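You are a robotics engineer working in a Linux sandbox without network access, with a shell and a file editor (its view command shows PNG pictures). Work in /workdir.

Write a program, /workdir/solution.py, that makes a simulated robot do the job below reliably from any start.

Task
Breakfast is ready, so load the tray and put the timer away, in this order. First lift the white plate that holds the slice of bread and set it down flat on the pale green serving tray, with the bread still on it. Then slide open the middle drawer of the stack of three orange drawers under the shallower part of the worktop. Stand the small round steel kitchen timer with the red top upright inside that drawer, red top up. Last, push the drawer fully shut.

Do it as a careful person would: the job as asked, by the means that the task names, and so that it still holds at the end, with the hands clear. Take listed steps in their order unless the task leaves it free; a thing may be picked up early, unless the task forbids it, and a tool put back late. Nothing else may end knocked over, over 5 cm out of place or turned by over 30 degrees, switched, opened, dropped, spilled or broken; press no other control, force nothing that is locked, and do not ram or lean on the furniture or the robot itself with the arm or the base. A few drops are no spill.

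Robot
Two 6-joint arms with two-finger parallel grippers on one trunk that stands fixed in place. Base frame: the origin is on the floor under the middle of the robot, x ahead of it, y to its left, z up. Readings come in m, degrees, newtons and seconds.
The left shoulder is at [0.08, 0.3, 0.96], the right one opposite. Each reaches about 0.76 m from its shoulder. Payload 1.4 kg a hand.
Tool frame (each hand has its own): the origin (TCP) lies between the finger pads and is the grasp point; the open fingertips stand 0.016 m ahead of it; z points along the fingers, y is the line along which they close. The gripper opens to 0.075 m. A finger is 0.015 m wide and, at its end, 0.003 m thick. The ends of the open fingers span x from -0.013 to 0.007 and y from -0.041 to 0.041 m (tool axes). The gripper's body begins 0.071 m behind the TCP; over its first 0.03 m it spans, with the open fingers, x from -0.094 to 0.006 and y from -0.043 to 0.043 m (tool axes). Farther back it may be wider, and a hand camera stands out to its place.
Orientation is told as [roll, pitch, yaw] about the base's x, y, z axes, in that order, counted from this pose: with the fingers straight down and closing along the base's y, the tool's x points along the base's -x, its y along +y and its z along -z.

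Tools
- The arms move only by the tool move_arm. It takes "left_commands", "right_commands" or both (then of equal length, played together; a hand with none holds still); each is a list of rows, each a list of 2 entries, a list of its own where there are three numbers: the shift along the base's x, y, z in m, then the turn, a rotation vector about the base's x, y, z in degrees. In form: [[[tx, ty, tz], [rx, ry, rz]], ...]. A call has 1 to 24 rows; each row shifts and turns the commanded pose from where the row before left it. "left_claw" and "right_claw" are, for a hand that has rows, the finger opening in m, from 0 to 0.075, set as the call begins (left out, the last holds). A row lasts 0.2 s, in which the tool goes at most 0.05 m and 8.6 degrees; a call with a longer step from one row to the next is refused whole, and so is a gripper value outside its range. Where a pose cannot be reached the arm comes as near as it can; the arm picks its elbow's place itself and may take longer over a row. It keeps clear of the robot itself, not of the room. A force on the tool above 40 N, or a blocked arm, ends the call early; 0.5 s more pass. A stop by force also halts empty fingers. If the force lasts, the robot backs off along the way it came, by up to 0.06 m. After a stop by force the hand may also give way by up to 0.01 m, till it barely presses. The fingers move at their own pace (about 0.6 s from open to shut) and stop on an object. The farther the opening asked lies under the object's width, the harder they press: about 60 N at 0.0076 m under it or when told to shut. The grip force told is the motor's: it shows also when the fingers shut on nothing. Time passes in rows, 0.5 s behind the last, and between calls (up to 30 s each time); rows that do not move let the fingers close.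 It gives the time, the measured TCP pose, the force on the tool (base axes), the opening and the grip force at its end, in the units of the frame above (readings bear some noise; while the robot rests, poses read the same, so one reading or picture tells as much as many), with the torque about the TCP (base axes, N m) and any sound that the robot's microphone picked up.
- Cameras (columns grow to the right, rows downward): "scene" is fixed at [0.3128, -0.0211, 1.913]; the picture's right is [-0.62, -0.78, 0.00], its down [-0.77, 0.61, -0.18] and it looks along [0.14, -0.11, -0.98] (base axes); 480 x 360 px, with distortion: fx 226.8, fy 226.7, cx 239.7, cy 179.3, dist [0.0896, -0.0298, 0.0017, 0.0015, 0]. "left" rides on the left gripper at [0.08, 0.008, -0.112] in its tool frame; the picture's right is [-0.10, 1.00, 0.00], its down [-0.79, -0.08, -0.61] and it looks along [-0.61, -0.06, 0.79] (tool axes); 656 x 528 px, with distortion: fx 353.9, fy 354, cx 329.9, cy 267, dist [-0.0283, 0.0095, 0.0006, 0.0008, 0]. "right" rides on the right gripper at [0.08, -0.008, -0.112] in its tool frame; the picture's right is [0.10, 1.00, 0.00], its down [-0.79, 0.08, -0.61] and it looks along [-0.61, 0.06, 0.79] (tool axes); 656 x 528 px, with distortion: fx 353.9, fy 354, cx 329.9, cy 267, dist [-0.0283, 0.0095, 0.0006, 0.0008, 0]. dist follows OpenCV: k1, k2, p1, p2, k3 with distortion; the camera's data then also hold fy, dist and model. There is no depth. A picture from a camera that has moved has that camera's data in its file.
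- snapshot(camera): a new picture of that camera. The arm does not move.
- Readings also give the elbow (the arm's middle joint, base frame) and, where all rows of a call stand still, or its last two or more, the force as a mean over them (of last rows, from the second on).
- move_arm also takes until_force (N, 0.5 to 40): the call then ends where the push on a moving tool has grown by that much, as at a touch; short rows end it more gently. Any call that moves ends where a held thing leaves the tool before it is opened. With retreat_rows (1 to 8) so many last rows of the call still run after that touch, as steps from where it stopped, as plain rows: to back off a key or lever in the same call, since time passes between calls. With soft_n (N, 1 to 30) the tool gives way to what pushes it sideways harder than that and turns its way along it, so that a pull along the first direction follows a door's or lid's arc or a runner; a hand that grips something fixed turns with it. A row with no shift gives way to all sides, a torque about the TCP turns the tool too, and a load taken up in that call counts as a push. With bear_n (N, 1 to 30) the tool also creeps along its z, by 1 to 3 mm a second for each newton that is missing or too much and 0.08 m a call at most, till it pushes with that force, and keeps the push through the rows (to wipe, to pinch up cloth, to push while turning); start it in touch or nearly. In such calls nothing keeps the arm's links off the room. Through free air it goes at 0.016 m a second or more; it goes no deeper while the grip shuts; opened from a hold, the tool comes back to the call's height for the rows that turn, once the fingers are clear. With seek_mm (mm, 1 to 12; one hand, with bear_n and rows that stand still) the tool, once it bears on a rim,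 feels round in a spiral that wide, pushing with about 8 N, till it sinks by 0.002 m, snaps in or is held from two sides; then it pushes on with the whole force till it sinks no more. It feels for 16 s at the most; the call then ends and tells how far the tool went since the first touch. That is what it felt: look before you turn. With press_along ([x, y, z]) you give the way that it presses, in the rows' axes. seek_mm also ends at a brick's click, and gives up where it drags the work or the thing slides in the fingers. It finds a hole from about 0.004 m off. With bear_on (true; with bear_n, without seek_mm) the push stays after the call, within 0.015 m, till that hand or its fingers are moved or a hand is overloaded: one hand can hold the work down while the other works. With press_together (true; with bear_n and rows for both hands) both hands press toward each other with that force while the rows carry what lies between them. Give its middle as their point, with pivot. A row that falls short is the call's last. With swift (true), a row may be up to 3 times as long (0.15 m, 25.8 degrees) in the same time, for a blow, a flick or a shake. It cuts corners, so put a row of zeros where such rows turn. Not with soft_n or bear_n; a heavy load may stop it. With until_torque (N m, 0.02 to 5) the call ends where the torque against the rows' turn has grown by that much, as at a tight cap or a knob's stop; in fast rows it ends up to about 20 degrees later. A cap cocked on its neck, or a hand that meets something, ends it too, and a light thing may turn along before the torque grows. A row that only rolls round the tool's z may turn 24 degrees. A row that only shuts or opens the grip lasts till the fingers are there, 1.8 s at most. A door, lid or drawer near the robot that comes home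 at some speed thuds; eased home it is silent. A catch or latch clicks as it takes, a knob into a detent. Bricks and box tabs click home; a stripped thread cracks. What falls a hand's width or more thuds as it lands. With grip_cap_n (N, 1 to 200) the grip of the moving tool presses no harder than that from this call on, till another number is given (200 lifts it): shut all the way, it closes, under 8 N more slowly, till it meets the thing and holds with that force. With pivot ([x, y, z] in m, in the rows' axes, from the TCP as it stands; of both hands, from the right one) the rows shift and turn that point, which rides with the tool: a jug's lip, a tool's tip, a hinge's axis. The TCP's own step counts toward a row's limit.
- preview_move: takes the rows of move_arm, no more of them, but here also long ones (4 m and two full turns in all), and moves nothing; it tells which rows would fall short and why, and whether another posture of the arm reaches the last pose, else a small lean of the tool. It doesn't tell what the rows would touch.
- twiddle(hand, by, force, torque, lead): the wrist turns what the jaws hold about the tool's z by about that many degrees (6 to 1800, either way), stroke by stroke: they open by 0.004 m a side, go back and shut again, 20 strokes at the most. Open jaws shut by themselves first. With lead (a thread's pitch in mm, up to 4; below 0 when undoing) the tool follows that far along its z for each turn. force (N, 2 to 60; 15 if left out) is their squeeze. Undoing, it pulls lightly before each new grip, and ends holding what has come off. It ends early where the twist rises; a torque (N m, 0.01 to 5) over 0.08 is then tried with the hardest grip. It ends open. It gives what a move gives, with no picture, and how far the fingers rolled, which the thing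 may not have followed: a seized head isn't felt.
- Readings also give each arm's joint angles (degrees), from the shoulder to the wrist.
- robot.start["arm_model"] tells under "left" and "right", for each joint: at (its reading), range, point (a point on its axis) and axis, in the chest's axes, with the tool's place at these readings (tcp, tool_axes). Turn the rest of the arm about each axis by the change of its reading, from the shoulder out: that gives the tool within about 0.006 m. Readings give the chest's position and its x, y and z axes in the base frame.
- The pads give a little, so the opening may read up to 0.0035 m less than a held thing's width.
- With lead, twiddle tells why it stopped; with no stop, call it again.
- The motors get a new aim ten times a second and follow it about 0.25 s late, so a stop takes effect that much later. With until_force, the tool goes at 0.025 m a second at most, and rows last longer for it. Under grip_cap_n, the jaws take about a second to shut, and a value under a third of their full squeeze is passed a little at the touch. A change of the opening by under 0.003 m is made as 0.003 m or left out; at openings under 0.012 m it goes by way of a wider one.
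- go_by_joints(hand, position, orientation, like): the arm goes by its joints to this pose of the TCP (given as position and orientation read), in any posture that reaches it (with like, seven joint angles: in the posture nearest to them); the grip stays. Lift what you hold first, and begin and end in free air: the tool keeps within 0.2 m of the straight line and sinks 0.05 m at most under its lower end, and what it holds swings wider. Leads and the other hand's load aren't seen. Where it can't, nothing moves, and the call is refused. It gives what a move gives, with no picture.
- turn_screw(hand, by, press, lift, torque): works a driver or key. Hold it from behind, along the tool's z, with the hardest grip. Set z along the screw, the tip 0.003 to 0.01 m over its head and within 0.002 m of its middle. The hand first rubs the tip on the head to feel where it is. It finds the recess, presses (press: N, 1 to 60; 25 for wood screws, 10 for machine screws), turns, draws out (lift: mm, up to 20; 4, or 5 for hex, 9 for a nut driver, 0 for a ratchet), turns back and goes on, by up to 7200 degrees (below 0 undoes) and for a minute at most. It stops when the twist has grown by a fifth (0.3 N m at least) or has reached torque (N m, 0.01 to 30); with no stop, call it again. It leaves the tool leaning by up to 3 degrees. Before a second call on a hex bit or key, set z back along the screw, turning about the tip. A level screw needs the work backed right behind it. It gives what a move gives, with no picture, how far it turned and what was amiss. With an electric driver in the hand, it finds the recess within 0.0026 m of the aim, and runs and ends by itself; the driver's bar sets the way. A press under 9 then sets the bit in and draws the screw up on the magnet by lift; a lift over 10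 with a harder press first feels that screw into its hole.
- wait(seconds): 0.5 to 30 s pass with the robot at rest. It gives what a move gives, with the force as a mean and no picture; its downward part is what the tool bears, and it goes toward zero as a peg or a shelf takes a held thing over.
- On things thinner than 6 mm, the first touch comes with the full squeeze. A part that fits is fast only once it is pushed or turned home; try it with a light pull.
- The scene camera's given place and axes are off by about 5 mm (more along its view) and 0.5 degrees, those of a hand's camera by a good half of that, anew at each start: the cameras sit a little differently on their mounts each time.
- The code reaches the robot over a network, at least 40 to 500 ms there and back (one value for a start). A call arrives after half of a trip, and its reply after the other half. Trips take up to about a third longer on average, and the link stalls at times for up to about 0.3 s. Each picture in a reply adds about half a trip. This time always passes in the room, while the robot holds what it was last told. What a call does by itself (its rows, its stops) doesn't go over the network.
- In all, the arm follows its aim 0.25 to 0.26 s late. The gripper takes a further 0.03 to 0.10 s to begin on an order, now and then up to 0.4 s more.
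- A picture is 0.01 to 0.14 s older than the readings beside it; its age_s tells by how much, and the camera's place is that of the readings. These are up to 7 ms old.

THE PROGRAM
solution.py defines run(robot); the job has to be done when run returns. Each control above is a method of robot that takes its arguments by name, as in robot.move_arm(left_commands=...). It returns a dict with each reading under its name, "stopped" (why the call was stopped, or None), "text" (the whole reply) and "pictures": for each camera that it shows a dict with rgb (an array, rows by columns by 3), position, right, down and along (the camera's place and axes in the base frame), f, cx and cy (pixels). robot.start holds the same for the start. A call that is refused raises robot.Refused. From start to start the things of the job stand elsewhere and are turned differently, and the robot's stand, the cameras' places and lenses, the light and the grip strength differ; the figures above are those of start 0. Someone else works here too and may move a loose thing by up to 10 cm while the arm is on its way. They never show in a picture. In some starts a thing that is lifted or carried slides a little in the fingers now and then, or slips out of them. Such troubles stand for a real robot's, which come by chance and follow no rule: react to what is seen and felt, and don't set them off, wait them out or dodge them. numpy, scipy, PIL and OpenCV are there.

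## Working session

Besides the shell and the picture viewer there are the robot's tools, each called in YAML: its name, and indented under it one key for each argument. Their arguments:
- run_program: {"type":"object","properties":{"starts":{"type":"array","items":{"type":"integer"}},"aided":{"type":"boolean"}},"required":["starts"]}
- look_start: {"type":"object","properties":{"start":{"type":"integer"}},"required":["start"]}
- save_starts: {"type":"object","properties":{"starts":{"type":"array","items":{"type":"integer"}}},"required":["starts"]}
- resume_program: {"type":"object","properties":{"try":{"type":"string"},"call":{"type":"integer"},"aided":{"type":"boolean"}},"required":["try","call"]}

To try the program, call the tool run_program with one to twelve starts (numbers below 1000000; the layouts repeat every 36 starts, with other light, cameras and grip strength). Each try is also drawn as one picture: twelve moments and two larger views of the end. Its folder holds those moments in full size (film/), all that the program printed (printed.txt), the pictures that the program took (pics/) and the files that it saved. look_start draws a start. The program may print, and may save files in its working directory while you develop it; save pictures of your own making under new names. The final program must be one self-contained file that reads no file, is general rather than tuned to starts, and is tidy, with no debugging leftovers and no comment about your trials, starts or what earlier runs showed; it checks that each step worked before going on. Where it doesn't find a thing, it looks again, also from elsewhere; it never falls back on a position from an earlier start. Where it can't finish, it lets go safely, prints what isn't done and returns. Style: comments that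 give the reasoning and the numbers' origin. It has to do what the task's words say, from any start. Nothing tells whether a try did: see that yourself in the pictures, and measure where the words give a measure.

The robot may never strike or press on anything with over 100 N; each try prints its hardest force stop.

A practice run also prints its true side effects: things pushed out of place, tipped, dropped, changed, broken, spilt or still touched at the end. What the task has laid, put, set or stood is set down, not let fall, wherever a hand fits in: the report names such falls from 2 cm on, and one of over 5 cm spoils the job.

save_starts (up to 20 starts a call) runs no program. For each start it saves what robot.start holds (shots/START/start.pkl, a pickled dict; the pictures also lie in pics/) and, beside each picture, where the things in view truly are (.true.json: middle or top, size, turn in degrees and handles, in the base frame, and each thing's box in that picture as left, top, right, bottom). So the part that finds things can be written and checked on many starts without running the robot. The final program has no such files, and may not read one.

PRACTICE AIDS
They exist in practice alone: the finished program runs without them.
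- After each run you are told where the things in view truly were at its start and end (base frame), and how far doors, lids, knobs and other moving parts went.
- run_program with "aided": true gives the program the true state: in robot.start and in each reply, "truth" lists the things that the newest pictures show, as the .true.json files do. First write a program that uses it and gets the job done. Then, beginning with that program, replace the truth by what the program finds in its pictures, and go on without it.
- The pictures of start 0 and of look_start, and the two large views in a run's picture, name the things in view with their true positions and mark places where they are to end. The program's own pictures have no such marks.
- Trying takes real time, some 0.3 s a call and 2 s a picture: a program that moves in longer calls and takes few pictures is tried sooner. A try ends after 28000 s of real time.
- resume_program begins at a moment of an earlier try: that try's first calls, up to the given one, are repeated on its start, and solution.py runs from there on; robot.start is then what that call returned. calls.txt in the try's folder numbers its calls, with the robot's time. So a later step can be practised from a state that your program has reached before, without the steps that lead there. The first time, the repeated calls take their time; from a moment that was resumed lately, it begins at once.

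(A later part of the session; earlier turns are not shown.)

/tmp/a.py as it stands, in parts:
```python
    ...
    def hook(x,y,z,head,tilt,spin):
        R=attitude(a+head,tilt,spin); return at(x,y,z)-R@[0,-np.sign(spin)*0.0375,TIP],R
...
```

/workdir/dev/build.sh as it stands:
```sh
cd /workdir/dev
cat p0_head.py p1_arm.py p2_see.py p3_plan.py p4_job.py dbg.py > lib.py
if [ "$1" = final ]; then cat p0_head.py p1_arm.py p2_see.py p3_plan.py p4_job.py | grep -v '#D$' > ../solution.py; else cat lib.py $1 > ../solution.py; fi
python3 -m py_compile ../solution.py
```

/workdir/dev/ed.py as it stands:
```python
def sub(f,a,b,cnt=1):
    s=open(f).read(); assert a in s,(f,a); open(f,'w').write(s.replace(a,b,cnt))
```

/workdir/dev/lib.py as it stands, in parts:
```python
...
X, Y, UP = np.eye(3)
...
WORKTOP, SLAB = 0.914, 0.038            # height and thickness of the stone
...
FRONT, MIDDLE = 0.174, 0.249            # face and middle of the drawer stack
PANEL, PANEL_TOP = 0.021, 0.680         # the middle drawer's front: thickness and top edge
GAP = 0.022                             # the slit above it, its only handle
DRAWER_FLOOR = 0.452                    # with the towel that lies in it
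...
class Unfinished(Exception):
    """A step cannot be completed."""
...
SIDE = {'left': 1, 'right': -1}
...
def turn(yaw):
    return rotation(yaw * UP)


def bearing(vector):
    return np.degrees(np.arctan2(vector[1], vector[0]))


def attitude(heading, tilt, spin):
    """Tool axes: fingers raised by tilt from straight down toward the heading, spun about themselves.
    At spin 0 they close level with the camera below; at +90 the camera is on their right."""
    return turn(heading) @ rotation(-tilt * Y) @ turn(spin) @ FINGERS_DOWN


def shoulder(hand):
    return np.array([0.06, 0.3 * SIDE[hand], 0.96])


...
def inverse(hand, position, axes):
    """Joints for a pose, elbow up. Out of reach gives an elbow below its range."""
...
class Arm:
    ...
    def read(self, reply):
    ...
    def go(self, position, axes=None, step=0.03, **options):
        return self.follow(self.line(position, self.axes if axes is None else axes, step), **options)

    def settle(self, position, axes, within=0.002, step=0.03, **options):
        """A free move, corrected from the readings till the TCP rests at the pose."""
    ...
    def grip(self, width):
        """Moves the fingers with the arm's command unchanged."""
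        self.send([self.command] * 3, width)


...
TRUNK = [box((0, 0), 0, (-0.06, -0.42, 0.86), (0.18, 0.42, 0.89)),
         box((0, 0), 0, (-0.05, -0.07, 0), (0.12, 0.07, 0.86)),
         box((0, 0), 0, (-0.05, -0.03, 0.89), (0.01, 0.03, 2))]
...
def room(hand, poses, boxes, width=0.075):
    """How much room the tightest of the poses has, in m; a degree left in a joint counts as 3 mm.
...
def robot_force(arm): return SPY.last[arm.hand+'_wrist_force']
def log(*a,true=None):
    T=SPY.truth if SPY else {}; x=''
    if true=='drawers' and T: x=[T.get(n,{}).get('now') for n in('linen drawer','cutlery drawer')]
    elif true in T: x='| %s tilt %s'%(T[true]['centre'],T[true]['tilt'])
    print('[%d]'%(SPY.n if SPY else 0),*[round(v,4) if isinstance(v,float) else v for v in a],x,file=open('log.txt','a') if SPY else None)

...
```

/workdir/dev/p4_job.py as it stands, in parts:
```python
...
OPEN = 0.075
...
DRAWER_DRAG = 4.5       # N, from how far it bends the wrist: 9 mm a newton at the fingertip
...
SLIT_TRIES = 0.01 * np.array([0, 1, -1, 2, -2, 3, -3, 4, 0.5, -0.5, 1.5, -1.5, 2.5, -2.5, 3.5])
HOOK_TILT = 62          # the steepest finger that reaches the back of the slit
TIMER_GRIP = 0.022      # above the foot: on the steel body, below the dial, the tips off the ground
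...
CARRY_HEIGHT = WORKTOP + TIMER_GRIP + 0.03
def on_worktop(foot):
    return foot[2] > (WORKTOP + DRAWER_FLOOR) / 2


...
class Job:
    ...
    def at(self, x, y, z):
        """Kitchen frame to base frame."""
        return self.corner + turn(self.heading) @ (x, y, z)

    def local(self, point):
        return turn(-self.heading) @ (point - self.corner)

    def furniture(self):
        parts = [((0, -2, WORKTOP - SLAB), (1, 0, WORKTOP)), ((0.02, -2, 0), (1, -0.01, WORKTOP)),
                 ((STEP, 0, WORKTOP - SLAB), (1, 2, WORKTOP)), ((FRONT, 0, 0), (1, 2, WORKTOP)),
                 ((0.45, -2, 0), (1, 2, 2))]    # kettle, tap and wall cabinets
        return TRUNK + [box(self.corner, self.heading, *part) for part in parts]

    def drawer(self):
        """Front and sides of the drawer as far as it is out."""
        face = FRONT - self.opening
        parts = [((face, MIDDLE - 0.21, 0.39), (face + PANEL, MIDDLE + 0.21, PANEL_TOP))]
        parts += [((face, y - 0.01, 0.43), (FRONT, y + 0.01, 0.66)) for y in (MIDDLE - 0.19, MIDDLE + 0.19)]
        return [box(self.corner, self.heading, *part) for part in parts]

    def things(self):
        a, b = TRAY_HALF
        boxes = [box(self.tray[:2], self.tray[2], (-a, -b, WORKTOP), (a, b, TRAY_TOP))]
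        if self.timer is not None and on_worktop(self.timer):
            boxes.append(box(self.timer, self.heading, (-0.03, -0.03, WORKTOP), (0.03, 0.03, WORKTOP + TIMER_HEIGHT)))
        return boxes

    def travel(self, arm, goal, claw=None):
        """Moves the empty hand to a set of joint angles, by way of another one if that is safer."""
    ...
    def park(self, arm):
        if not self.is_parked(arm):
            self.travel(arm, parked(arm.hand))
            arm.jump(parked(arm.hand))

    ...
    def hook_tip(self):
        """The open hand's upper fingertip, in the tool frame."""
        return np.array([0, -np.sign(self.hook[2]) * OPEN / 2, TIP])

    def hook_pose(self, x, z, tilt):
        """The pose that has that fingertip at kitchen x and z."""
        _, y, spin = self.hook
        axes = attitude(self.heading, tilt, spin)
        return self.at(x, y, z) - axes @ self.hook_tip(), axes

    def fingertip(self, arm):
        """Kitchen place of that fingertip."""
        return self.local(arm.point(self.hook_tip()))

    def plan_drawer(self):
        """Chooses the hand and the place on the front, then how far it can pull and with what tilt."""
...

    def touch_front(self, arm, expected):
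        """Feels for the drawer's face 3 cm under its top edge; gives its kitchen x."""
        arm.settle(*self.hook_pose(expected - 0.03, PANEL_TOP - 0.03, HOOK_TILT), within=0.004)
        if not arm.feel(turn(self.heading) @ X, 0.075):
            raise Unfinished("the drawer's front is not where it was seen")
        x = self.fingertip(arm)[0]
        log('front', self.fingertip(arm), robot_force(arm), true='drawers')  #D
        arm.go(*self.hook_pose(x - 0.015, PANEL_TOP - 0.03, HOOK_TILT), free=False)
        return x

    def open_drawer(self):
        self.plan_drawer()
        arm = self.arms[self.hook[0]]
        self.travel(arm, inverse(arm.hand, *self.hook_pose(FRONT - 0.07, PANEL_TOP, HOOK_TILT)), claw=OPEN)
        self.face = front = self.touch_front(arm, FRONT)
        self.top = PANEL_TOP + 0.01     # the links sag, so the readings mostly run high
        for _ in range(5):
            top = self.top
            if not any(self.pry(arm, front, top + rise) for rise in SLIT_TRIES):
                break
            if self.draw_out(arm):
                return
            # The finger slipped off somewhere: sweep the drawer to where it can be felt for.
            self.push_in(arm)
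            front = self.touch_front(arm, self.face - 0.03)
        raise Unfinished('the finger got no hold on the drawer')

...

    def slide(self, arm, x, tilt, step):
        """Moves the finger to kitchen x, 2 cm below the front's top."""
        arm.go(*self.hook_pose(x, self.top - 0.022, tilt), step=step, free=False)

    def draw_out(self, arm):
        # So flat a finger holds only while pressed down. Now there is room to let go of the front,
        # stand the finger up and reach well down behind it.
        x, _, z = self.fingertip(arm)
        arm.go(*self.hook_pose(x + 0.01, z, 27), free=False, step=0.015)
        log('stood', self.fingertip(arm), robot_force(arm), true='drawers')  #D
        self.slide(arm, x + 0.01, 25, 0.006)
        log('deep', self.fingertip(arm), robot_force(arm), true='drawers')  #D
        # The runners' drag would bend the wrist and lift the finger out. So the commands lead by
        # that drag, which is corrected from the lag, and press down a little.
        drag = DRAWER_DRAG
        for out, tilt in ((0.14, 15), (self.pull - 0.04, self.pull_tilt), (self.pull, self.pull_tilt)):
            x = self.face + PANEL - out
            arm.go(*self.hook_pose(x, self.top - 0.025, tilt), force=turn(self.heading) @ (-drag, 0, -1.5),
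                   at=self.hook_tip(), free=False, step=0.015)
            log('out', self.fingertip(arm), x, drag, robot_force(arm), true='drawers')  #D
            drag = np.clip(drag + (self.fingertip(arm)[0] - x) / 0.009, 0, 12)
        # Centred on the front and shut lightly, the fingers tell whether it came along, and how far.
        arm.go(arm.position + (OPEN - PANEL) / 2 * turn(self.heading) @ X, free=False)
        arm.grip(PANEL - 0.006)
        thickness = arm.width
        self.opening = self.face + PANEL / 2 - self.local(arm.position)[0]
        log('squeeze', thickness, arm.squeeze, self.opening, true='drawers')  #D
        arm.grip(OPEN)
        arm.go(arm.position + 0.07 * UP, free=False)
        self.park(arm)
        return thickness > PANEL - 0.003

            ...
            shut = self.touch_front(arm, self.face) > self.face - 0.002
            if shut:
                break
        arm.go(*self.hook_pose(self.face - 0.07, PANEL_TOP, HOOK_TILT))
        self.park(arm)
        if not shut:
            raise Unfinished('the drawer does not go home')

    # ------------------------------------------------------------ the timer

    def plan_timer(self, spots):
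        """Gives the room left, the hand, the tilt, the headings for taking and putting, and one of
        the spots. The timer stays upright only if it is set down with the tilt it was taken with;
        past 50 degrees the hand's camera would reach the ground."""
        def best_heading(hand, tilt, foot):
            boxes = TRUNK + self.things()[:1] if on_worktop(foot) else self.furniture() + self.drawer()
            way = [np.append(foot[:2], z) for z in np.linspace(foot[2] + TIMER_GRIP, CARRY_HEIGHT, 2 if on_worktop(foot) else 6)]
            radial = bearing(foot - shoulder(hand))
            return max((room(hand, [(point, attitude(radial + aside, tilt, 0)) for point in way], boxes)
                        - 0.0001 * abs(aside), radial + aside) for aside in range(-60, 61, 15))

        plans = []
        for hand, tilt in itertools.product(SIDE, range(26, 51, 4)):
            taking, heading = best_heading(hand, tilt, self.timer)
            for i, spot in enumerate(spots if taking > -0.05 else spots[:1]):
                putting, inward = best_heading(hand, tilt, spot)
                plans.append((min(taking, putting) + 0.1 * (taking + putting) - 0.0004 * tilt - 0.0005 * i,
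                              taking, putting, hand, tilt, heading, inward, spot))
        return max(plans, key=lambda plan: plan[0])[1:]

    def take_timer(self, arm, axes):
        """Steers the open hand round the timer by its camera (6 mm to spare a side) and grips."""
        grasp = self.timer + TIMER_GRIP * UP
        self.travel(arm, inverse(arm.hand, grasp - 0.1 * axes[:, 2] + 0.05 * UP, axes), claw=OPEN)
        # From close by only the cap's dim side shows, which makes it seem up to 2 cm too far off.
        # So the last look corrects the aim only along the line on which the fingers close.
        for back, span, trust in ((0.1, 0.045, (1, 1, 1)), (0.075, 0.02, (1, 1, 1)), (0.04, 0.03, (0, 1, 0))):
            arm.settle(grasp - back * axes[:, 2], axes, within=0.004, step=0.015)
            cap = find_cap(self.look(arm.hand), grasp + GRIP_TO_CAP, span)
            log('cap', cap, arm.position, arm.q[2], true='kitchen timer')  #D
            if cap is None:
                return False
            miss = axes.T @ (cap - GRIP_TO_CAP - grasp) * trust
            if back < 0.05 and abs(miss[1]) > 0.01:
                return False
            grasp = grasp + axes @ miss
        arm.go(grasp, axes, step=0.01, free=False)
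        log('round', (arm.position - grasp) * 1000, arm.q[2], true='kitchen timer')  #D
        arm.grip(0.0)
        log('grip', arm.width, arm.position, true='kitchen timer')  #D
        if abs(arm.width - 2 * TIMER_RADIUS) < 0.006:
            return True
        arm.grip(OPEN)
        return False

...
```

```bash
cd /workdir/dev; cat > /tmp/e.py <<'EOF'
from ed import sub
f='p4_job.py'
s=open(f).read()
a=s.index("    def slide(self"); b=s.index("    # ------------------------------------------------------------ the timer")
new='''    def slide(self, arm, x, tilt, step, depth=0.025, **load):
        """Moves the finger to kitchen x, that deep below the front's top. The steeper the finger,
        the less the wrist's error shows in its height, so the felt height counts for less."""
        top = np.interp(tilt, (0, HOOK_TILT), ((self.top + PANEL_TOP) / 2, self.top))
        arm.go(*self.hook_pose(x, top - depth, tilt), step=step, free=False, **load)

    def draw_out(self, arm):
        # So flat a finger holds only while pressed down. Now there is room to let go of the front,
        # stand the finger up and reach well down behind it.
        x, _, z = self.fingertip(arm)
        arm.go(*self.hook_pose(x + 0.01, z, 27), free=False, step=0.015)
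        log('stood', self.fingertip(arm), robot_force(arm), true='drawers')  #D
        self.slide(arm, x + 0.01, 25, 0.006, depth=0.02)
        log('deep', self.fingertip(arm), robot_force(arm), true='drawers')  #D
        # The runners' drag would bend the wrist and lift the finger out. So the commands lead by
        # that drag, which is corrected from the lag, and press down a little.
        drag = DRAWER_DRAG
        for self.opening, tilt in ((0.14, 15), (self.pull - 0.04, self.pull_tilt), (self.pull, self.pull_tilt)):
            x = self.face + PANEL - self.opening
            self.slide(arm, x, tilt, 0.015, force=turn(self.heading) @ (-drag, 0, -1.5), at=self.hook_tip())
            log('out', self.fingertip(arm), x, drag, robot_force(arm), true='drawers')  #D
            drag = np.clip(drag + (self.fingertip(arm)[0] - x) / 0.009, 0, 12)
        came = self.pinch_front(arm, 1)
        self.park(arm)
        return came

    def pinch_front(self, arm, side):
        """Centres the fingers on the front, inward (1) or outward (-1), and shuts them for a moment:
        they tell whether it came along, and how far. Then lifts them off it."""
        arm.go(arm.position + side * (OPEN - PANEL) / 2 * turn(self.heading) @ X, free=False)
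        arm.grip(PANEL - 0.006)
        found = arm.width > PANEL - 0.003
        if found:
            self.opening = self.face + PANEL / 2 - self.local(arm.position)[0]
        log('squeeze', arm.width, arm.squeeze, self.opening, true='drawers')  #D
        arm.grip(OPEN)
        arm.go(arm.position + 0.08 * UP, free=False)
        return found

    def push_halfway(self, arm, depth=0.03):
        """Far out there is no room between the front and the robot, so the open hand takes the front
        between its fingers from above and pushes with the outer one, slowly, so that what stands in
        the drawer stays put."""
        x = self.face - self.opening + (PANEL + OPEN) / 2
        self.travel(arm, inverse(arm.hand, *self.hook_pose(x, self.top + 0.08, self.pull_tilt)), claw=OPEN)
        arm.settle(*self.hook_pose(x, self.top + 0.025, self.pull_tilt), within=0.004)
        # Where the hand leans back, the outer fingertip is the higher one.
        self.slide(arm, x, self.pull_tilt, 0.01, depth + OPEN * max(0, -np.sin(np.radians(self.pull_tilt))))
        self.slide(arm, self.face - HALFWAY + OPEN, 15, 0.01, depth - 0.01)
        log('half shut', self.fingertip(arm), true='drawers')  #D
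        return self.pinch_front(arm, -1)

    def push_in(self, arm):
        """Pushes the drawer from halfway to 3 cm from shut, with a fingertip on its face."""
        x = self.face - HALFWAY - 0.05
        arm.go(*self.hook_pose(x, self.top + 0.05, 35))
        self.slide(arm, x, 35, 0.02, depth=0.03)
        log('before', self.fingertip(arm), true='drawers')  #D
        self.slide(arm, self.face - 0.1, 55, 0.008, depth=0.03)
        self.slide(arm, self.face - 0.025, HOOK_TILT, 0.008, depth=0.03)
        log('pushed', self.fingertip(arm), true='drawers')  #D
        self.opening = 0.0

    def shut_drawer(self):
        arm = self.arms[self.hook[0]]
        if not any(self.push_halfway(arm, depth) for depth in (0.03, 0.04, 0.05)):
            raise Unfinished('the drawer does not follow the hand')
        self.push_in(arm)
        # The arm gives about 1 mm a newton here, so aiming past the face is a light push.
        for beyond in (0.008, 0.016, 0.024):
            self.slide(arm, self.face + beyond, HOOK_TILT, 0.001, depth=0.03)
            log('home', self.fingertip(arm), robot_force(arm), true='drawers')  #D
            self.slide(arm, self.face - 0.02, HOOK_TILT, 0.01, depth=0.03)
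            shut = self.touch_front(arm, self.face) > self.face - 0.002
            if shut:
                break
        arm.go(*self.hook_pose(self.face - 0.07, PANEL_TOP, HOOK_TILT))
        self.park(arm)
        if not shut:
            raise Unfinished('the drawer does not go home')

'''
open(f,'w').write(s[:a]+new+s[b:])
sub(f,'''            self.push_in(arm)
            front =''','''            self.push_halfway(arm)
            self.push_in(arm)
            front =''')
sub(f,"HOOK_TILT = 62 ","HALFWAY = 0.14          # out by this much or less, the drawer leaves room for a hand before it\nHOOK_TILT = 62 ")
sub(f,"((0.14, 15), (self.pull - 0.04","((HALFWAY, 15), (self.pull - 0.04")
# timer plan with flatter hands beside the edge
s=open(f).read()
a=s.index("    def plan_timer"); b=s.index("    def take_timer")
new='''    def plan_timer(self, spots):
        """Gives the room left for taking and putting, the hand, the tilt, the two headings, and one
        of the spots. The timer stays upright only if it is set down with the tilt it was taken with.
        A flatter hand reaches farther, but past 50 degrees its camera hangs lower than the timer's
        foot, which works only beside the worktop's edge."""
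        def best_heading(hand, tilt, foot):
            if on_worktop(foot):
                boxes, stops = (TRUNK if tilt <= 50 else self.furniture()) + self.things()[:1], 2
            else:
                boxes, stops = self.furniture() + self.drawer(), 6
            way = [np.append(foot[:2], z) for z in np.linspace(foot[2] + TIMER_GRIP, CARRY_HEIGHT, stops)]
            radial = bearing(foot - shoulder(hand))
            return max((room(hand, [(point, attitude(radial + aside, tilt, 0)) for point in way], boxes)
                        - 0.0001 * abs(aside), radial + aside) for aside in range(-60, 61, 15))

        plans = []
        for hand, tilt in itertools.product(SIDE, range(26, 71 if on_worktop(spots[0]) else 51, 4)):
            taking, heading = best_heading(hand, tilt, self.timer)
            for i, spot in enumerate(spots if taking > -0.05 else spots[:1]):
                putting, inward = best_heading(hand, tilt, spot)
                plans.append((min(taking, putting) + 0.1 * (taking + putting) - 0.0004 * tilt - 0.0005 * i,
                              taking, putting, hand, tilt, heading, inward, spot))
        return max(plans, key=lambda plan: plan[0])[1:]

'''
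open(f,'w').write(s[:a]+new+s[b:])
EOF
PYTHONPATH=. python3 /tmp/e.py && bash build.sh; cat > t2.py <<'EOF'
from lib import *
import time,sys
def mk(px,py,yaw=0):
    j=Job.__new__(Job); j.heading=yaw; j.corner=np.array([px,py,0])-turn(yaw)@(0.198,-0.153,0); j.opening=0
    j.tray=np.array([*j.at(0.2,-0.46,0)[:2],yaw]); j.timer=j.at(0.043,-0.053,WORKTOP); j.arms={h:h for h in SIDE}; return j
import lib; lib.log=lambda *a,**k:None
L=[(0.417,-0.502,-45),(0.6,-0.26,0),(0.65,-0.26,0),(0.65,-0.21,0),(0.65,-0.16,0),(0.65,-0.06,0),(0.65,0.14,0),(0.7,-0.21,0),(0.7,-0.11,0),(0.7,-0.01,0),(0.75,-0.16,0),(0.75,-0.06,0)]
def f(p): return '%.3f/%.3f %s%d'%(p[0],p[1],p[2][0],p[3])
if __name__=='__main__':
  for px,py,yaw in L[int(sys.argv[1])::2]:
    j=mk(px,py,yaw); j.plan_drawer(); j.opening=j.pull-0.01
    inside = [j.at(x, MIDDLE + y, DRAWER_FLOOR) for y in (0, 0.05, -0.05) for x in (0.04, 0.07, 0.01)]
    relay=j.at(0.05,-0.05,WORKTOP); out=[]
    for dx,dy in ((0,0),(0.007,0.003),(0,-0.1),(0.06,-0.08),(0.1,0)):
        j.timer=j.at(0.043+dx,-0.053+dy,WORKTOP); p=j.plan_timer(inside); s=f(p)
        if min(p[:2])<0.005 and np.hypot(dx,dy)>0.02: s+=' -> '+f(j.plan_timer([relay]))
        out.append(s)
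    print((px,py),j.hook[0][0],j.pull,j.pull_tilt,' | '.join(out),flush=True)
EOF
python3 t2.py 0 > /tmp/a & python3 t2.py 1 > /tmp/b; wait; sort /tmp/a /tmp/b
```

```text
(0.417, -0.502) r 0.37 20 0.040/0.030 r30 | 0.040/0.030 r30 | 0.040/0.030 r30 | 0.040/0.030 r30 | 0.040/0.030 r30
(0.6, -0.26) l 0.31 -10 0.033/0.037 l42 | 0.040/0.036 l46 | 0.040/-0.005 r38 -> 0.040/0.040 r26 | 0.040/-0.005 r38 -> 0.040/0.040 r26 | 0.040/-0.005 r38 -> 0.040/0.040 r26
(0.65, -0.06) l 0.35 0 0.040/0.038 l26 | 0.040/0.038 l26 | 0.040/0.040 l38 | 0.040/0.038 l46 | 0.040/0.040 l42
(0.65, -0.16) l 0.35 0 0.040/0.040 l38 | 0.040/0.040 l38 | 0.038/0.037 l50 | -0.032/0.036 l50 -> 0.040/0.040 r30 | 0.017/0.036 l50
(0.65, -0.21) l 0.35 0 0.040/0.038 l46 | 0.040/0.038 l46 | 0.040/-0.025 r50 -> 0.040/0.040 r26 | 0.040/-0.025 r50 -> 0.040/0.040 r26 | 0.040/-0.025 r50 -> 0.040/0.040 r38
(0.65, -0.26) l 0.35 0 0.038/0.037 l50 | 0.034/0.037 l50 | 0.040/-0.011 r42 -> 0.040/0.040 r26 | 0.040/-0.011 r42 -> 0.040/0.040 r26 | 0.040/-0.011 r42 -> 0.040/0.040 r34
(0.65, 0.14) l 0.37 10 0.040/0.040 l26 | 0.040/0.040 l26 | 0.040/0.040 l26 | 0.040/0.040 l26 | 0.040/0.038 l30
(0.7, -0.01) l 0.37 10 0.040/0.040 l30 | 0.040/0.040 l30 | 0.040/0.040 l38 | 0.040/0.037 l50 | 0.040/0.037 l50
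(0.7, -0.11) l 0.37 10 0.040/0.040 l38 | 0.040/0.040 l42 | 0.035/0.036 l50 | -0.040/0.036 l50 -> 0.040/0.040 r42 | -0.032/0.036 l50 -> 0.031/0.036 l66
(0.7, -0.21) l 0.37 10 0.035/0.037 l50 | 0.030/0.037 l50 | 0.040/-0.053 r50 -> 0.040/0.040 r30 | 0.040/-0.053 r50 -> 0.040/0.040 r34 | 0.040/-0.053 r50 -> 0.040/0.040 r50
(0.75, -0.06) l 0.37 20 0.040/0.035 l42 | 0.033/0.035 l42 | 0.017/0.021 l50 | -0.054/0.021 l50 -> 0.025/0.040 r54 | -0.054/0.021 l50 -> 0.028/0.032 l70
(0.75, -0.16) l 0.37 20 0.017/0.020 l50 | 0.006/0.020 l50 | -0.073/0.020 l50 -> 0.040/0.040 r42 | -0.105/0.020 l50 -> 0.040/0.040 r50 | -0.096/0.020 l50 -> -0.005/0.040 r58
```

```bash
cd /workdir/dev; sed -i 's/range(26, 71 if/range(26, 63 if/' p4_job.py; bash build.sh
```

```text
(no output)
```

run_program:
  starts: [2024,2027,2031,2035,2037,2038,2039,2041,2047,2018]
  aided: true

```text
start 2024: the program ran to its end; ended at 312 s after 173 calls; force stops 0; side effects: none; picture: runs/043_start2024/film.png
truly, at the start (base frame, m): side plate middle [0.65, -0.26, 0.924], turned -90.0 degrees; serving tray top [0.662, -0.571, 0.917], turned 1.0 degrees; linen drawer middle [0.813, 0.142, 0.535], slid to 0.0 (shut 0.0, open 0.4); kitchen timer middle [0.495, -0.16, 0.931], turned -90.0 degrees; dial middle [0.495, -0.16, 0.962], turned to 0.0 degrees (shut 0.0, open 355.0); slice of bread middle [0.649, -0.26, 0.927]; utensil drawer middle [0.657, -0.383, 0.767], slid to 0.0 (shut 0.0, open 0.4); serving tray middle [0.662, -0.571, 0.923], turned 0.0 degrees
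truly, at the end (base frame, m): side plate middle [0.698, -0.568, 0.927], turned -107.0 degrees; serving tray top [0.662, -0.571, 0.917], turned 1.0 degrees; linen drawer middle [0.813, 0.142, 0.535], slid to 0.0 (shut 0.0, open 0.4); kitchen timer middle [0.88, 0.138, 0.47], turned -96.0 degrees
truly, parts that move: linen drawer slides from 0 (shut) to 400 (open) mm: 0 at the start, 0 to 365.9 on the way, 0 at the end; dial turns from 0 (shut) to 355 (open) degrees: 0 at the start, 0 to 0 on the way, 0 at the end; utensil drawer slides from 0 (shut) to 400 (open) mm: 0 at the start, 0 to 0 on the way, 0 at the end; kettle switch turns from 0 (shut) to 14 (open) degrees: 0 at the start, 0 to 0 on the way, 0 at the end; tea drawer slides from 0 (shut) to 400 (open) mm: 0 at the start, 0 to 0 on the way, 0 at the end; cutlery drawer slides from 0 (shut) to 400 (open) mm: 0 at the start, 0 to 0 on the way, -0 at the end; pan drawer slides from 0 (shut) to 400 (open) mm: 0 at the start, 0 to 0 on the way, 0 at the end

start 2027: the program ran to its end; ended at 294 s after 179 calls; force stops 0; side effects: none; picture: runs/043_start2027/film.png
truly, at the start (base frame, m): side plate middle [0.65, -0.26, 0.924], turned -90.0 degrees; serving tray top [0.683, -0.543, 0.917], turned -175.0 degrees; linen drawer middle [0.813, 0.142, 0.535], slid to 0.0 (shut 0.0, open 0.4); kitchen timer middle [0.495, -0.16, 0.931], turned -90.0 degrees; dial middle [0.495, -0.16, 0.962], turned to 0.0 degrees (shut 0.0, open 355.0); slice of bread middle [0.649, -0.26, 0.927]; utensil drawer middle [0.657, -0.383, 0.767], slid to 0.0 (shut 0.0, open 0.4); serving tray middle [0.683, -0.543, 0.923], turned -176.0 degrees
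truly, at the end (base frame, m): side plate middle [0.751, -0.545, 0.927], turned -107.0 degrees; serving tray top [0.683, -0.543, 0.917], turned -175.0 degrees; kitchen timer middle [0.876, 0.147, 0.47], turned -92.0 degrees
truly, parts that move: linen drawer slides from 0 (shut) to 400 (open) mm: 0 at the start, 0 to 364.1 on the way, 0 at the end; dial turns from 0 (shut) to 355 (open) degrees: 0 at the start, 0 to 0 on the way, 0 at the end; utensil drawer slides from 0 (shut) to 400 (open) mm: 0 at the start, 0 to 0 on the way, 0 at the end; kettle switch turns from 0 (shut) to 14 (open) degrees: 0 at the start, 0 to 0 on the way, 0 at the end; kettle lid turns from 0 (shut) to 82 (open) degrees: -0 at the start, -0 to -0 on the way, -0 at the end; cutlery drawer slides from 0 (shut) to 400 (open) mm: 0 at the start, 0 to 0 on the way, -0 at the end; pan drawer slides from 0 (shut) to 400 (open) mm: 0 at the start, 0 to 0 on the way, 0 at the end

start 2031: the program ran to its end; ended at 369 s after 209 calls; force stops 0; side effects: none; picture: runs/043_start2031/film.png
truly, at the start (base frame, m): side plate middle [0.75, -0.06, 0.924], turned -90.0 degrees; serving tray top [0.719, -0.346, 0.917], turned 179.0 degrees; linen drawer middle [0.913, 0.342, 0.535], slid to 0.0 (shut 0.0, open 0.4); kitchen timer middle [0.595, 0.04, 0.931], turned -90.0 degrees; serving tray middle [0.719, -0.346, 0.923], turned 178.0 degrees; dial middle [0.595, 0.04, 0.962], turned to 0.0 degrees (shut 0.0, open 355.0); utensil drawer middle [0.757, -0.183, 0.767], slid to 0.0 (shut 0.0, open 0.4); slice of bread middle [0.749, -0.06, 0.927]
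truly, at the end (base frame, m): side plate middle [0.767, -0.342, 0.927], turned -107.0 degrees; serving tray top [0.719, -0.346, 0.917], turned 179.0 degrees; linen drawer middle [0.913, 0.342, 0.535], slid to 0.0 (shut 0.0, open 0.4); kitchen timer middle [0.959, 0.343, 0.47], turned 7.0 degrees
truly, parts that move: linen drawer slides from 0 (shut) to 400 (open) mm: 0 at the start, 0 to 379.3 on the way, 0 at the end; dial turns from 0 (shut) to 355 (open) degrees: 0 at the start, 0 to 2 on the way, 1 at the end; utensil drawer slides from 0 (shut) to 400 (open) mm: 0 at the start, 0 to 0 on the way, 0 at the end; kettle switch turns from 0 (shut) to 14 (open) degrees: 0 at the start, 0 to 0 on the way, 0 at the end; tea drawer slides from 0 (shut) to 400 (open) mm: 0 at the start, 0 to 0 on the way, 0 at the end; disposal switch turns from -7 (shut) to 7 (open) degrees: -7 at the start, -7 to -7 on the way, -7 at the end; cutlery drawer slides from 0 (shut) to 400 (open) mm: 0 at the start, 0 to 0 on the way, -0 at the end; pan drawer slides from 0 (shut) to 400 (open) mm: 0 at the start, 0 to 0 on the way, 0 at the end

start 2035: the program ran to its end; ended at 356 s after 207 calls; force stops 0; side effects: none; picture: runs/043_start2035/film.png
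truly, at the start (base frame, m): side plate middle [0.65, -0.16, 0.924], turned -90.0 degrees; serving tray top [0.627, -0.48, 0.917], turned -5.0 degrees; linen drawer middle [0.813, 0.242, 0.535], slid to 0.0 (shut 0.0, open 0.4); kitchen timer middle [0.495, -0.06, 0.931], turned -90.0 degrees; dial middle [0.495, -0.06, 0.962], turned to 0.0 degrees (shut 0.0, open 355.0); disposal switch middle [0.63, 0.533, 0.77], turned to -7.0 degrees (shut -7.0, open 7.0); utensil drawer middle [0.657, -0.283, 0.767], slid to 0.0 (shut 0.0, open 0.4); serving tray middle [0.627, -0.48, 0.923], turned -6.0 degrees; slice of bread middle [0.649, -0.16, 0.927]; cutlery drawer middle [0.816, 0.242, 0.767], slid to 0.0 (shut 0.0, open 0.4)
truly, at the end (base frame, m): side plate middle [0.664, -0.48, 0.927], turned -107.0 degrees; serving tray top [0.627, -0.48, 0.917], turned -5.0 degrees; linen drawer middle [0.813, 0.242, 0.535], slid to 0.0 (shut 0.0, open 0.4); kitchen timer middle [0.867, 0.239, 0.47], turned -58.0 degrees
truly, parts that move: linen drawer slides from 0 (shut) to 400 (open) mm: 0 at the start, 0 to 354.9 on the way, 0 at the end; dial turns from 0 (shut) to 355 (open) degrees: 0 at the start, 0 to 0 on the way, 0 at the end; disposal switch turns from -7 (shut) to 7 (open) degrees: -7 at the start, -7 to -7 on the way, -7 at the end; utensil drawer slides from 0 (shut) to 400 (open) mm: 0 at the start, 0 to 0 on the way, 0 at the end; cutlery drawer slides from 0 (shut) to 400 (open) mm: 0 at the start, 0 to 0 on the way, -0 at the end; kettle switch turns from 0 (shut) to 14 (open) degrees: 0 at the start, 0 to 0 on the way, 0 at the end; tea drawer slides from 0 (shut) to 400 (open) mm: 0 at the start, 0 to 0 on the way, 0 at the end; pan drawer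 slides from 0 (shut) to 400 (open) mm: 0 at the start, 0 to 0 on the way, 0 at the end

start 2037: the program ran to its end; ended at 319 s after 182 calls; force stops 0; side effects: none; picture: runs/043_start2037/film.png
truly, at the start (base frame, m): side plate middle [0.65, -0.26, 0.924], turned -90.0 degrees; serving tray top [0.675, -0.554, 0.917], turned -174.0 degrees; linen drawer middle [0.813, 0.142, 0.535], slid to 0.0 (shut 0.0, open 0.4); kitchen timer middle [0.495, -0.16, 0.931], turned -90.0 degrees; dial middle [0.495, -0.16, 0.962], turned to 0.0 degrees (shut 0.0, open 355.0); slice of bread middle [0.649, -0.26, 0.927]; disposal switch middle [0.63, 0.433, 0.77], turned to -7.0 degrees (shut -7.0, open 7.0); utensil drawer middle [0.657, -0.383, 0.767], slid to 0.0 (shut 0.0, open 0.4); serving tray middle [0.675, -0.554, 0.923], turned -174.0 degrees
truly, at the end (base frame, m): side plate middle [0.708, -0.546, 0.927], turned -104.0 degrees; serving tray top [0.675, -0.554, 0.917], turned -174.0 degrees; linen drawer middle [0.813, 0.142, 0.535], slid to -0.0 (shut 0.0, open 0.4); kitchen timer middle [0.878, 0.157, 0.47], turned -93.0 degrees
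truly, parts that move: linen drawer slides from 0 (shut) to 400 (open) mm: 0 at the start, 0 to 366.2 on the way, -0 at the end; dial turns from 0 (shut) to 355 (open) degrees: 0 at the start, 0 to 0.8 on the way, 0.8 at the end; disposal switch turns from -7 (shut) to 7 (open) degrees: -7 at the start, -7 to -7 on the way, -7 at the end; utensil drawer slides from 0 (shut) to 400 (open) mm: 0 at the start, 0 to 0 on the way, 0 at the end; kettle switch turns from 0 (shut) to 14 (open) degrees: 0 at the start, 0 to 0 on the way, 0 at the end; tea drawer slides from 0 (shut) to 400 (open) mm: 0 at the start, 0 to 0 on the way, 0 at the end; kitchen scale tare button slides from 0 (shut) to 2 (open) mm: -0 at the start, -0 to -0 on the way, -0 at the end; kettle lid turns from 0 (shut) to 82 (open) degrees: -0 at the start, -0 to -0 on the way, -0 at the end

start 2038: the program ran to its end; ended at 318 s after 174 calls; force stops 0; side effects: none; picture: runs/043_start2038/film.png
truly, at the start (base frame, m): side plate middle [0.65, -0.26, 0.924], turned -90.0 degrees; serving tray top [0.692, -0.573, 0.917], turned -179.0 degrees; linen drawer middle [0.813, 0.142, 0.535], slid to 0.0 (shut 0.0, open 0.4); kitchen timer middle [0.495, -0.16, 0.931], turned -90.0 degrees; dial middle [0.495, -0.16, 0.962], turned to 0.0 degrees (shut 0.0, open 355.0); slice of bread middle [0.649, -0.26, 0.927]; utensil drawer middle [0.657, -0.383, 0.767], slid to 0.0 (shut 0.0, open 0.4); serving tray middle [0.692, -0.573, 0.923], turned 180.0 degrees
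truly, at the end (base frame, m): side plate middle [0.722, -0.569, 0.927], turned -108.0 degrees; serving tray top [0.692, -0.573, 0.917], turned -179.0 degrees; linen drawer middle [0.813, 0.142, 0.535], slid to 0.0 (shut 0.0, open 0.4); kitchen timer middle [0.898, 0.145, 0.47], turned -79.0 degrees
truly, parts that move: linen drawer slides from 0 (shut) to 400 (open) mm: 0 at the start, 0 to 376 on the way, 0 at the end; dial turns from 0 (shut) to 355 (open) degrees: 0 at the start, 0 to 0.2 on the way, 0.2 at the end; utensil drawer slides from 0 (shut) to 400 (open) mm: 0 at the start, 0 to 0 on the way, 0 at the end; kettle switch turns from 0 (shut) to 14 (open) degrees: 0 at the start, 0 to 0 on the way, 0 at the end; tea drawer slides from 0 (shut) to 400 (open) mm: 0 at the start, 0 to 0 on the way, 0 at the end; kettle lid turns from 0 (shut) to 82 (open) degrees: -0 at the start, -0 to -0 on the way, -0 at the end; disposal switch turns from -7 (shut) to 7 (open) degrees: -7 at the start, -7 to -7 on the way, -7 at the end; cutlery drawer slides from 0 (shut) to 400 (open) mm: 0 at the start, 0 to 11.8 on the way, -0 at the end

start 2039: the program ran to its end; ended at 248 s after 141 calls; force stops 0; side effects: timer tipped; timer was dropped, not set down; timer doesn't lie flat; kitchen timer was let fall 46 cm into its place; picture: runs/043_start2039/film.png
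truly, at the start (base frame, m): side plate middle [0.65, -0.26, 0.924], turned -90.0 degrees; serving tray top [0.629, -0.538, 0.917], turned 0.0 degrees; linen drawer middle [0.813, 0.142, 0.535], slid to 0.0 (shut 0.0, open 0.4); kitchen timer middle [0.495, -0.16, 0.931], turned -90.0 degrees; dial middle [0.495, -0.16, 0.962], turned to 0.0 degrees (shut 0.0, open 355.0); slice of bread middle [0.649, -0.26, 0.927]; utensil drawer middle [0.657, -0.383, 0.767], slid to 0.0 (shut 0.0, open 0.4); serving tray middle [0.629, -0.538, 0.923], turned -1.0 degrees
truly, at the end (base frame, m): side plate middle [0.683, -0.515, 0.927], turned -98.0 degrees; serving tray top [0.629, -0.538, 0.917], turned 0.0 degrees; linen drawer middle [0.475, 0.142, 0.535], slid to 0.3381 (shut 0.0, open 0.4); kitchen timer middle [0.666, 0.25, 0.483], turned 156.0 degrees; inside of the linen drawer top [0.522, 0.142, 0.449], turned -90.0 degrees
truly, parts that move: linen drawer slides from 0 (shut) to 400 (open) mm: 0 at the start, 0 to 339.3 on the way, 338.1 at the end; dial turns from 0 (shut) to 355 (open) degrees: 0 at the start, 0 to 0.2 on the way, 0.1 at the end; utensil drawer slides from 0 (shut) to 400 (open) mm: 0 at the start, 0 to 0 on the way, 0 at the end; kettle switch turns from 0 (shut) to 14 (open) degrees: 0 at the start, 0 to 0 on the way, 0 at the end; tea drawer slides from 0 (shut) to 400 (open) mm: 0 at the start, 0 to 0 on the way, 0 at the end; disposal switch turns from -7 (shut) to 7 (open) degrees: -7 at the start, -7 to -7 on the way, -7 at the end; cutlery drawer slides from 0 (shut) to 400 (open) mm: 0 at the start, 0 to 0 on the way, -0 at the end; pan drawer slides from 0 (shut) to 400 (open) mm: 0 at the start, 0 to 0 on the way, 0 at the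 end
Not done: timer in the drawer, drawer shut (the upright timer was not found).

start 2041: the program ran to its end; ended at 311 s after 181 calls; force stops 0; side effects: none; picture: runs/043_start2041/film.png
truly, at the start (base frame, m): side plate middle [0.65, -0.26, 0.924], turned -90.0 degrees; serving tray top [0.687, -0.54, 0.917], turned -2.0 degrees; linen drawer middle [0.813, 0.142, 0.535], slid to 0.0 (shut 0.0, open 0.4); kitchen timer middle [0.495, -0.16, 0.931], turned -90.0 degrees; dial middle [0.495, -0.16, 0.962], turned to 0.0 degrees (shut 0.0, open 355.0); slice of bread middle [0.649, -0.26, 0.927]; disposal switch middle [0.63, 0.433, 0.77], turned to -7.0 degrees (shut -7.0, open 7.0); utensil drawer middle [0.657, -0.383, 0.767], slid to 0.0 (shut 0.0, open 0.4); serving tray middle [0.687, -0.54, 0.923], turned -3.0 degrees
truly, at the end (base frame, m): side plate middle [0.726, -0.536, 0.927], turned -108.0 degrees; serving tray top [0.687, -0.54, 0.917], turned -2.0 degrees; linen drawer middle [0.813, 0.142, 0.535], slid to 0.0 (shut 0.0, open 0.4); kitchen timer middle [0.895, 0.152, 0.47], turned -63.0 degrees
truly, parts that move: linen drawer slides from 0 (shut) to 400 (open) mm: 0 at the start, 0 to 362.2 on the way, 0 at the end; dial turns from 0 (shut) to 355 (open) degrees: 0 at the start, 0 to 0 on the way, 0 at the end; disposal switch turns from -7 (shut) to 7 (open) degrees: -7 at the start, -7 to -7 on the way, -7 at the end; utensil drawer slides from 0 (shut) to 400 (open) mm: 0 at the start, 0 to 0 on the way, 0 at the end; kettle switch turns from 0 (shut) to 14 (open) degrees: 0 at the start, 0 to 0 on the way, 0 at the end; tea drawer slides from 0 (shut) to 400 (open) mm: 0 at the start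, 0 to 0 on the way, 0 at the end; kettle lid turns from 0 (shut) to 82 (open) degrees: -0 at the start, -0 to -0 on the way, -0 at the end; cutlery drawer slides from 0 (shut) to 400 (open) mm: 0 at the start, 0 to 0 on the way, -0 at the end

start 2047: the program ran to its end; ended at 311 s after 186 calls; force stops 0; side effects: none; picture: runs/043_start2047/film.png
truly, at the start (base frame, m): side plate middle [0.75, -0.16, 0.924], turned -90.0 degrees; serving tray top [0.747, -0.472, 0.917], turned -7.0 degrees; linen drawer middle [0.913, 0.242, 0.535], slid to 0.0 (shut 0.0, open 0.4); kitchen timer middle [0.595, -0.06, 0.931], turned -90.0 degrees; dial middle [0.595, -0.06, 0.962], turned to 0.0 degrees (shut 0.0, open 355.0); utensil drawer middle [0.757, -0.283, 0.767], slid to 0.0 (shut 0.0, open 0.4); slice of bread middle [0.749, -0.16, 0.927]; serving tray middle [0.747, -0.472, 0.923], turned -8.0 degrees
truly, at the end (base frame, m): side plate middle [0.757, -0.477, 0.927], turned -108.0 degrees; serving tray top [0.746, -0.472, 0.917], turned -7.0 degrees; linen drawer middle [0.913, 0.242, 0.535], slid to 0.0 (shut 0.0, open 0.4); kitchen timer middle [0.968, 0.252, 0.47], turned -107.0 degrees
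truly, parts that move: linen drawer slides from 0 (shut) to 400 (open) mm: 0 at the start, 0 to 378.6 on the way, 0 at the end; dial turns from 0 (shut) to 355 (open) degrees: 0 at the start, 0 to 0 on the way, 0 at the end; utensil drawer slides from 0 (shut) to 400 (open) mm: 0 at the start, 0 to 0 on the way, 0 at the end; kettle switch turns from 0 (shut) to 14 (open) degrees: 0 at the start, 0 to 0 on the way, 0 at the end; kitchen scale tare button slides from 0 (shut) to 2 (open) mm: -0 at the start, -0 to -0 on the way, -0 at the end; cutlery drawer slides from 0 (shut) to 400 (open) mm: 0 at the start, 0 to 0 on the way, -0 at the end; pan drawer slides from 0 (shut) to 400 (open) mm: 0 at the start, 0 to 0 on the way, 0 at the end

start 2018: the program ran to its end; ended at 322 s after 177 calls; force stops 0; side effects: none; picture: runs/043_start2018/film.png
truly, at the start (base frame, m): side plate middle [0.75, -0.06, 0.924], turned -90.0 degrees; serving tray top [0.775, -0.344, 0.917], turned -1.0 degrees; linen drawer middle [0.913, 0.342, 0.535], slid to 0.0 (shut 0.0, open 0.4); kitchen timer middle [0.595, 0.04, 0.931], turned -90.0 degrees; dial middle [0.595, 0.04, 0.962], turned to 0.0 degrees (shut 0.0, open 355.0); serving tray middle [0.775, -0.344, 0.923], turned -2.0 degrees; utensil drawer middle [0.757, -0.183, 0.767], slid to 0.0 (shut 0.0, open 0.4); slice of bread middle [0.749, -0.06, 0.927]
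truly, at the end (base frame, m): side plate middle [0.808, -0.344, 0.927], turned -107.0 degrees; serving tray top [0.775, -0.344, 0.917], turned -1.0 degrees; kitchen timer middle [0.971, 0.341, 0.47], turned -59.0 degrees
truly, parts that move: linen drawer slides from 0 (shut) to 400 (open) mm: 0 at the start, 0 to 377.5 on the way, 0 at the end; dial turns from 0 (shut) to 355 (open) degrees: 0 at the start, 0 to 0 on the way, 0 at the end; utensil drawer slides from 0 (shut) to 400 (open) mm: 0 at the start, 0 to 0 on the way, 0 at the end; kettle switch turns from 0 (shut) to 14 (open) degrees: 0 at the start, 0 to 0 on the way, 0 at the end; kitchen scale tare button slides from 0 (shut) to 2 (open) mm: -0 at the start, -0 to -0 on the way, -0 at the end; kettle lid turns from 0 (shut) to 82 (open) degrees: -0 at the start, -0 to -0 on the way, -0 at the end; disposal switch turns from -7 (shut) to 7 (open) degrees: -7 at the start, -7 to -7 on the way, -7 at the end; cutlery drawer slides from 0 (shut) to 400 (open) mm: 0 at the start, 0 to 0 on the way, -0 at the end
```

```bash
cd /workdir/runs; sed -n '/plan timer/,$p' 043_start2039/log.txt | grep -v '  feel' | cut -c1-190 | head -18; echo; sed -n '/plan drawer/,/plan timer/p' 043_start2038/log.txt | grep -vE '  feel' | cut -c1-120; grep -h -E "STOP|left the tool" 0[234]*/log.txt | grep -v 'force on the tool\|blocked' | cut -c1-200
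```

```text
[103] plan timer (0.03659336947510542, 0.0385, 'left', 46, -46.701345349070316, -32.83985104586848, array([0.508 , 0.1558, 0.452 ])) 
[103] travel left [-47.  32.  56.  46.   0.  -0.] direct 
[110] cap [ 0.4926 -0.1684  0.9782] [ 0.4349 -0.0978  1.0081] 70.284 | [0.495, -0.16, 0.931] tilt 0
[112] cap [ 0.4919 -0.1677  0.9765] [ 0.4534 -0.1281  0.997 ] 56.6266 | [0.495, -0.16, 0.931] tilt 0
[114] cap [ 0.4977 -0.169   0.9763] [ 0.4731 -0.1471  0.9678] 49.019 | [0.495, -0.16, 0.931] tilt 0
[115] round [0.3974 1.2064 2.4025] 34.8988 | [0.495, -0.16, 0.931] tilt 0
[116] grip 0.0611 [ 0.4948 -0.1646  0.9432] | [0.496, -0.159, 0.931] tilt 0
[120] carry 0.0607 [ 0.4949 -0.1628  0.9635] [-0.2074 -2.3057  2.3254 -0.8076 -0.323  -0.1221] | [0.494, -0.156, 0.946] tilt 2
[121] STOP stopped in row 9 (left hand): the held thing left the tool; the commanded pose is now the measured one 
[121] TXT heard: thud, thud 
[123] travel left [ 80. -25. 125.  45.   0.   0.] direct 
[126] locate upright timer [0.6323 0.2261 0.452 ] 0.26 
[127] locate upright timer [0.6312 0.2256 0.452 ] 0.26 
[129] locate upright timer [0.5693 0.2285 0.452 ] 0.23 
[131] locate upright timer [0.4617 0.0822 0.452 ] 0.28 
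[133] locate upright timer [0.6169 0.1873 0.452 ] 0.33 
[136] locate upright timer [ 0.3706 -0.3428  0.914 ] 0 
[138] locate upright timer [ 0.4275 -0.1837  0.914 ] 0.34 

[34] plan drawer ('left', 0.24900000000000003, -90) 0.0344 
[34] pull 0.37 0 
[34] travel left [-30.  77. 106. -62.  26.  75.] [ -9.  49. 124. -37.  21.  60.] 
[42] front [0.1531 0.2494 0.6469] [-11.2, 2.2, 8.0] [-0.0, 0.0]
[59] slit [0.1741 0.249  0.682 ] 0.021 [-11.9, 3.2, 6.3] [0.0, -0.0]
[60] top [0.1707 0.2472 0.6795] False [-1.2, 1.1, 6.7] [0.0, -0.0]
[60]    step 61.9 [0.1707 0.2472 0.6795] [-1.2, 1.1, 6.7] [0.0, -0.0]
[61]    step 58.2001 [0.1717 0.2497 0.6804] [0.1, 0.0, -0.2] [-0.0, -0.0]
[62]    step 55.7002 [0.1713 0.2496 0.6805] [-3.4, 0.3, -0.5] [0.0003, -0.0]
[63]    step 54.801 [0.1712 0.2496 0.6804] [-3.2, 0.1, -5.6] [0.0006, -0.0]
[64]    step 54.601 [0.1705 0.2501 0.6807] [6.4, -4.6, -13.1] [0.0007, 0.0]
[65]    step 54.3006 [0.1669 0.2472 0.6801] [9.3, -3.3, -14.9] [0.0033, 0.0027]
[66]    step 54.401 [0.1643 0.2499 0.6802] [8.7, -5.2, -15.4] [0.0067, 0.0062]
[67]    step 54.4006 [0.1587 0.2485 0.6803] [8.5, -3.6, -16.6] [0.0119, 0.0114]
[68] flat [0.162  0.2478 0.6812] [-2.7, 1.2, 3.5] [0.0119, 0.0118]
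[69] in [0.1695 0.248  0.6773] [-5.7, 0.6, 3.2] [0.0116, 0.0095]
[70] top [0.1705 0.2477 0.6756] True [-4.0, -0.2, 7.5] [0.0115, 0.0086]
[70]    step 61.6 [0.1705 0.2477 0.6756] [-4.0, -0.2, 7.5] [0.0115, 0.0086]
[71]    step 58.1066 [0.1707 0.248  0.6749] [-0.6, -0.8, 2.0] [0.0115, 0.0065]
[72]    step 54.5075 [0.1716 0.2477 0.6742] [-2.9, -3.2, -1.4] [0.0115, 0.0037]
[73]    step 50.6046 [0.1713 0.248  0.6733] [-1.3, 0.5, 1.1] [0.0116, 0.0013]
[74]    step 47.1052 [0.1706 0.2481 0.6722] [-3.5, 0.2, 3.1] [0.012, -0.0]
[75]    step 43.4015 [0.1686 0.2481 0.6714] [-7.1, 0.0, 3.8] [0.0139, -0.0]
[76]    step 39.4038 [0.1658 0.2486 0.6713] [-7.0, -1.2, 4.7] [0.0153, -0.0]
[77]    step 35.0005 [0.1631 0.2485 0.6698] [-7.0, 1.5, 4.0] [0.0181, -0.0]
[78]    step 30.6053 [0.1602 0.2484 0.6676] [-8.0, 0.6, 6.1] [0.0205, -0.0]
[79] lever [0.1599 0.2453 0.6678] [3.2, 0.0, 3.9] [0.0229, -0.0]
[80] lever [0.1132 0.2454 0.6687] [5.7, -1.1, -1.8] [0.0685, -0.0]
[81] stood [0.1236 0.2493 0.6675] [-4.5, 0.9, 4.1] [0.0687, -0.0]
[82] deep [0.1239 0.2505 0.6588] [-4.4, 1.5, 3.0] [0.0687, -0.0]
[83] out [0.0254 0.2513 0.6519] 0.0341 4.5 [5.5, -1.1, 1.0] [0.1519, -0.0]
[84] out [-0.1566  0.2539  0.656 ] -0.1559 3.5399 [5.1, -0.8, 0.8] [0.3348, -0.0]
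[85] out [-0.1961  0.2545  0.6567] -0.1959 3.4638 [4.8, -0.6, 2.3] [0.3754, -0.0]
[87] squeeze 0.0299 52.8 0.3723 [0.3753, -0.0]
[89] travel left [ 80. -25. 125.  45.   0.   0.] direct 
[92] locate upright timer [ 0.5061 -0.1538  0.914 ] 0.65 
[92] plan timer (0.03320371183278428, 0.0374346956779072, 'left', 50, -45.4858462463006, -33.84272653183275, array([0.51
[26] STOP stopped in row 24 (right hand): the held thing left the tool; the commanded pose is now the measured one 
[181] STOP stopped in row 4 (left hand): the held thing left the tool; the commanded pose is now the measured one 
[121] STOP stopped in row 9 (left hand): the held thing left the tool; the commanded pose is now the measured one 
```

```bash
cd /workdir/dev; cat > /tmp/e.py <<'EOF'
from ed import sub
f='p4_job.py'
s=open(f).read()
a=s.index("    def touch_front"); b=s.index("    def open_drawer")
t=s[a:b].replace("(self, arm, expected)","(self, arm, expected, z=PANEL_TOP - 0.03)").replace("expected - 0.03, PANEL_TOP - 0.03,","expected - 0.03, z,").replace("x - 0.015, PANEL_TOP - 0.03,","x - 0.015, z,").replace("Feels for the drawer's face 2 cm under","X").replace("Feels for the drawer's face 3 cm under its top edge; gives its kitchen x.","Feels for a drawer's face, which pushes it home if it is ajar; gives its kitchen x.")
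open(f,'w').write(s[:a]+t+s[b:])
sub(f,'''                break
        arm.go(*self.hook_pose(self.face - 0.07, PANEL_TOP, HOOK_TILT))
''','''                break
        # A finger that wedges in the slit draws the drawer above out by up to a centimetre.
        arm.go(*self.hook_pose(self.face - 0.035, self.top, HOOK_TILT))
        self.touch_front(arm, self.face, self.top + GAP + 0.02)
        arm.go(*self.hook_pose(self.face - 0.07, PANEL_TOP, HOOK_TILT))
''')
EOF
PYTHONPATH=. python3 /tmp/e.py && bash build.sh; sed -n '/def touch_front/,/def open_drawer/p' p4_job.py
```

```text
    def touch_front(self, arm, expected, z=PANEL_TOP - 0.03):
        """Feels for a drawer's face, which pushes it home if it is ajar; gives its kitchen x."""
        arm.settle(*self.hook_pose(expected - 0.03, z, HOOK_TILT), within=0.004)
        if not arm.feel(turn(self.heading) @ X, 0.075):
            raise Unfinished("the drawer's front is not where it was seen")
        x = self.fingertip(arm)[0]
        log('front', self.fingertip(arm), robot_force(arm), true='drawers')  #D
        arm.go(*self.hook_pose(x - 0.015, z, HOOK_TILT), free=False)
        return x

    def open_drawer(self):
```

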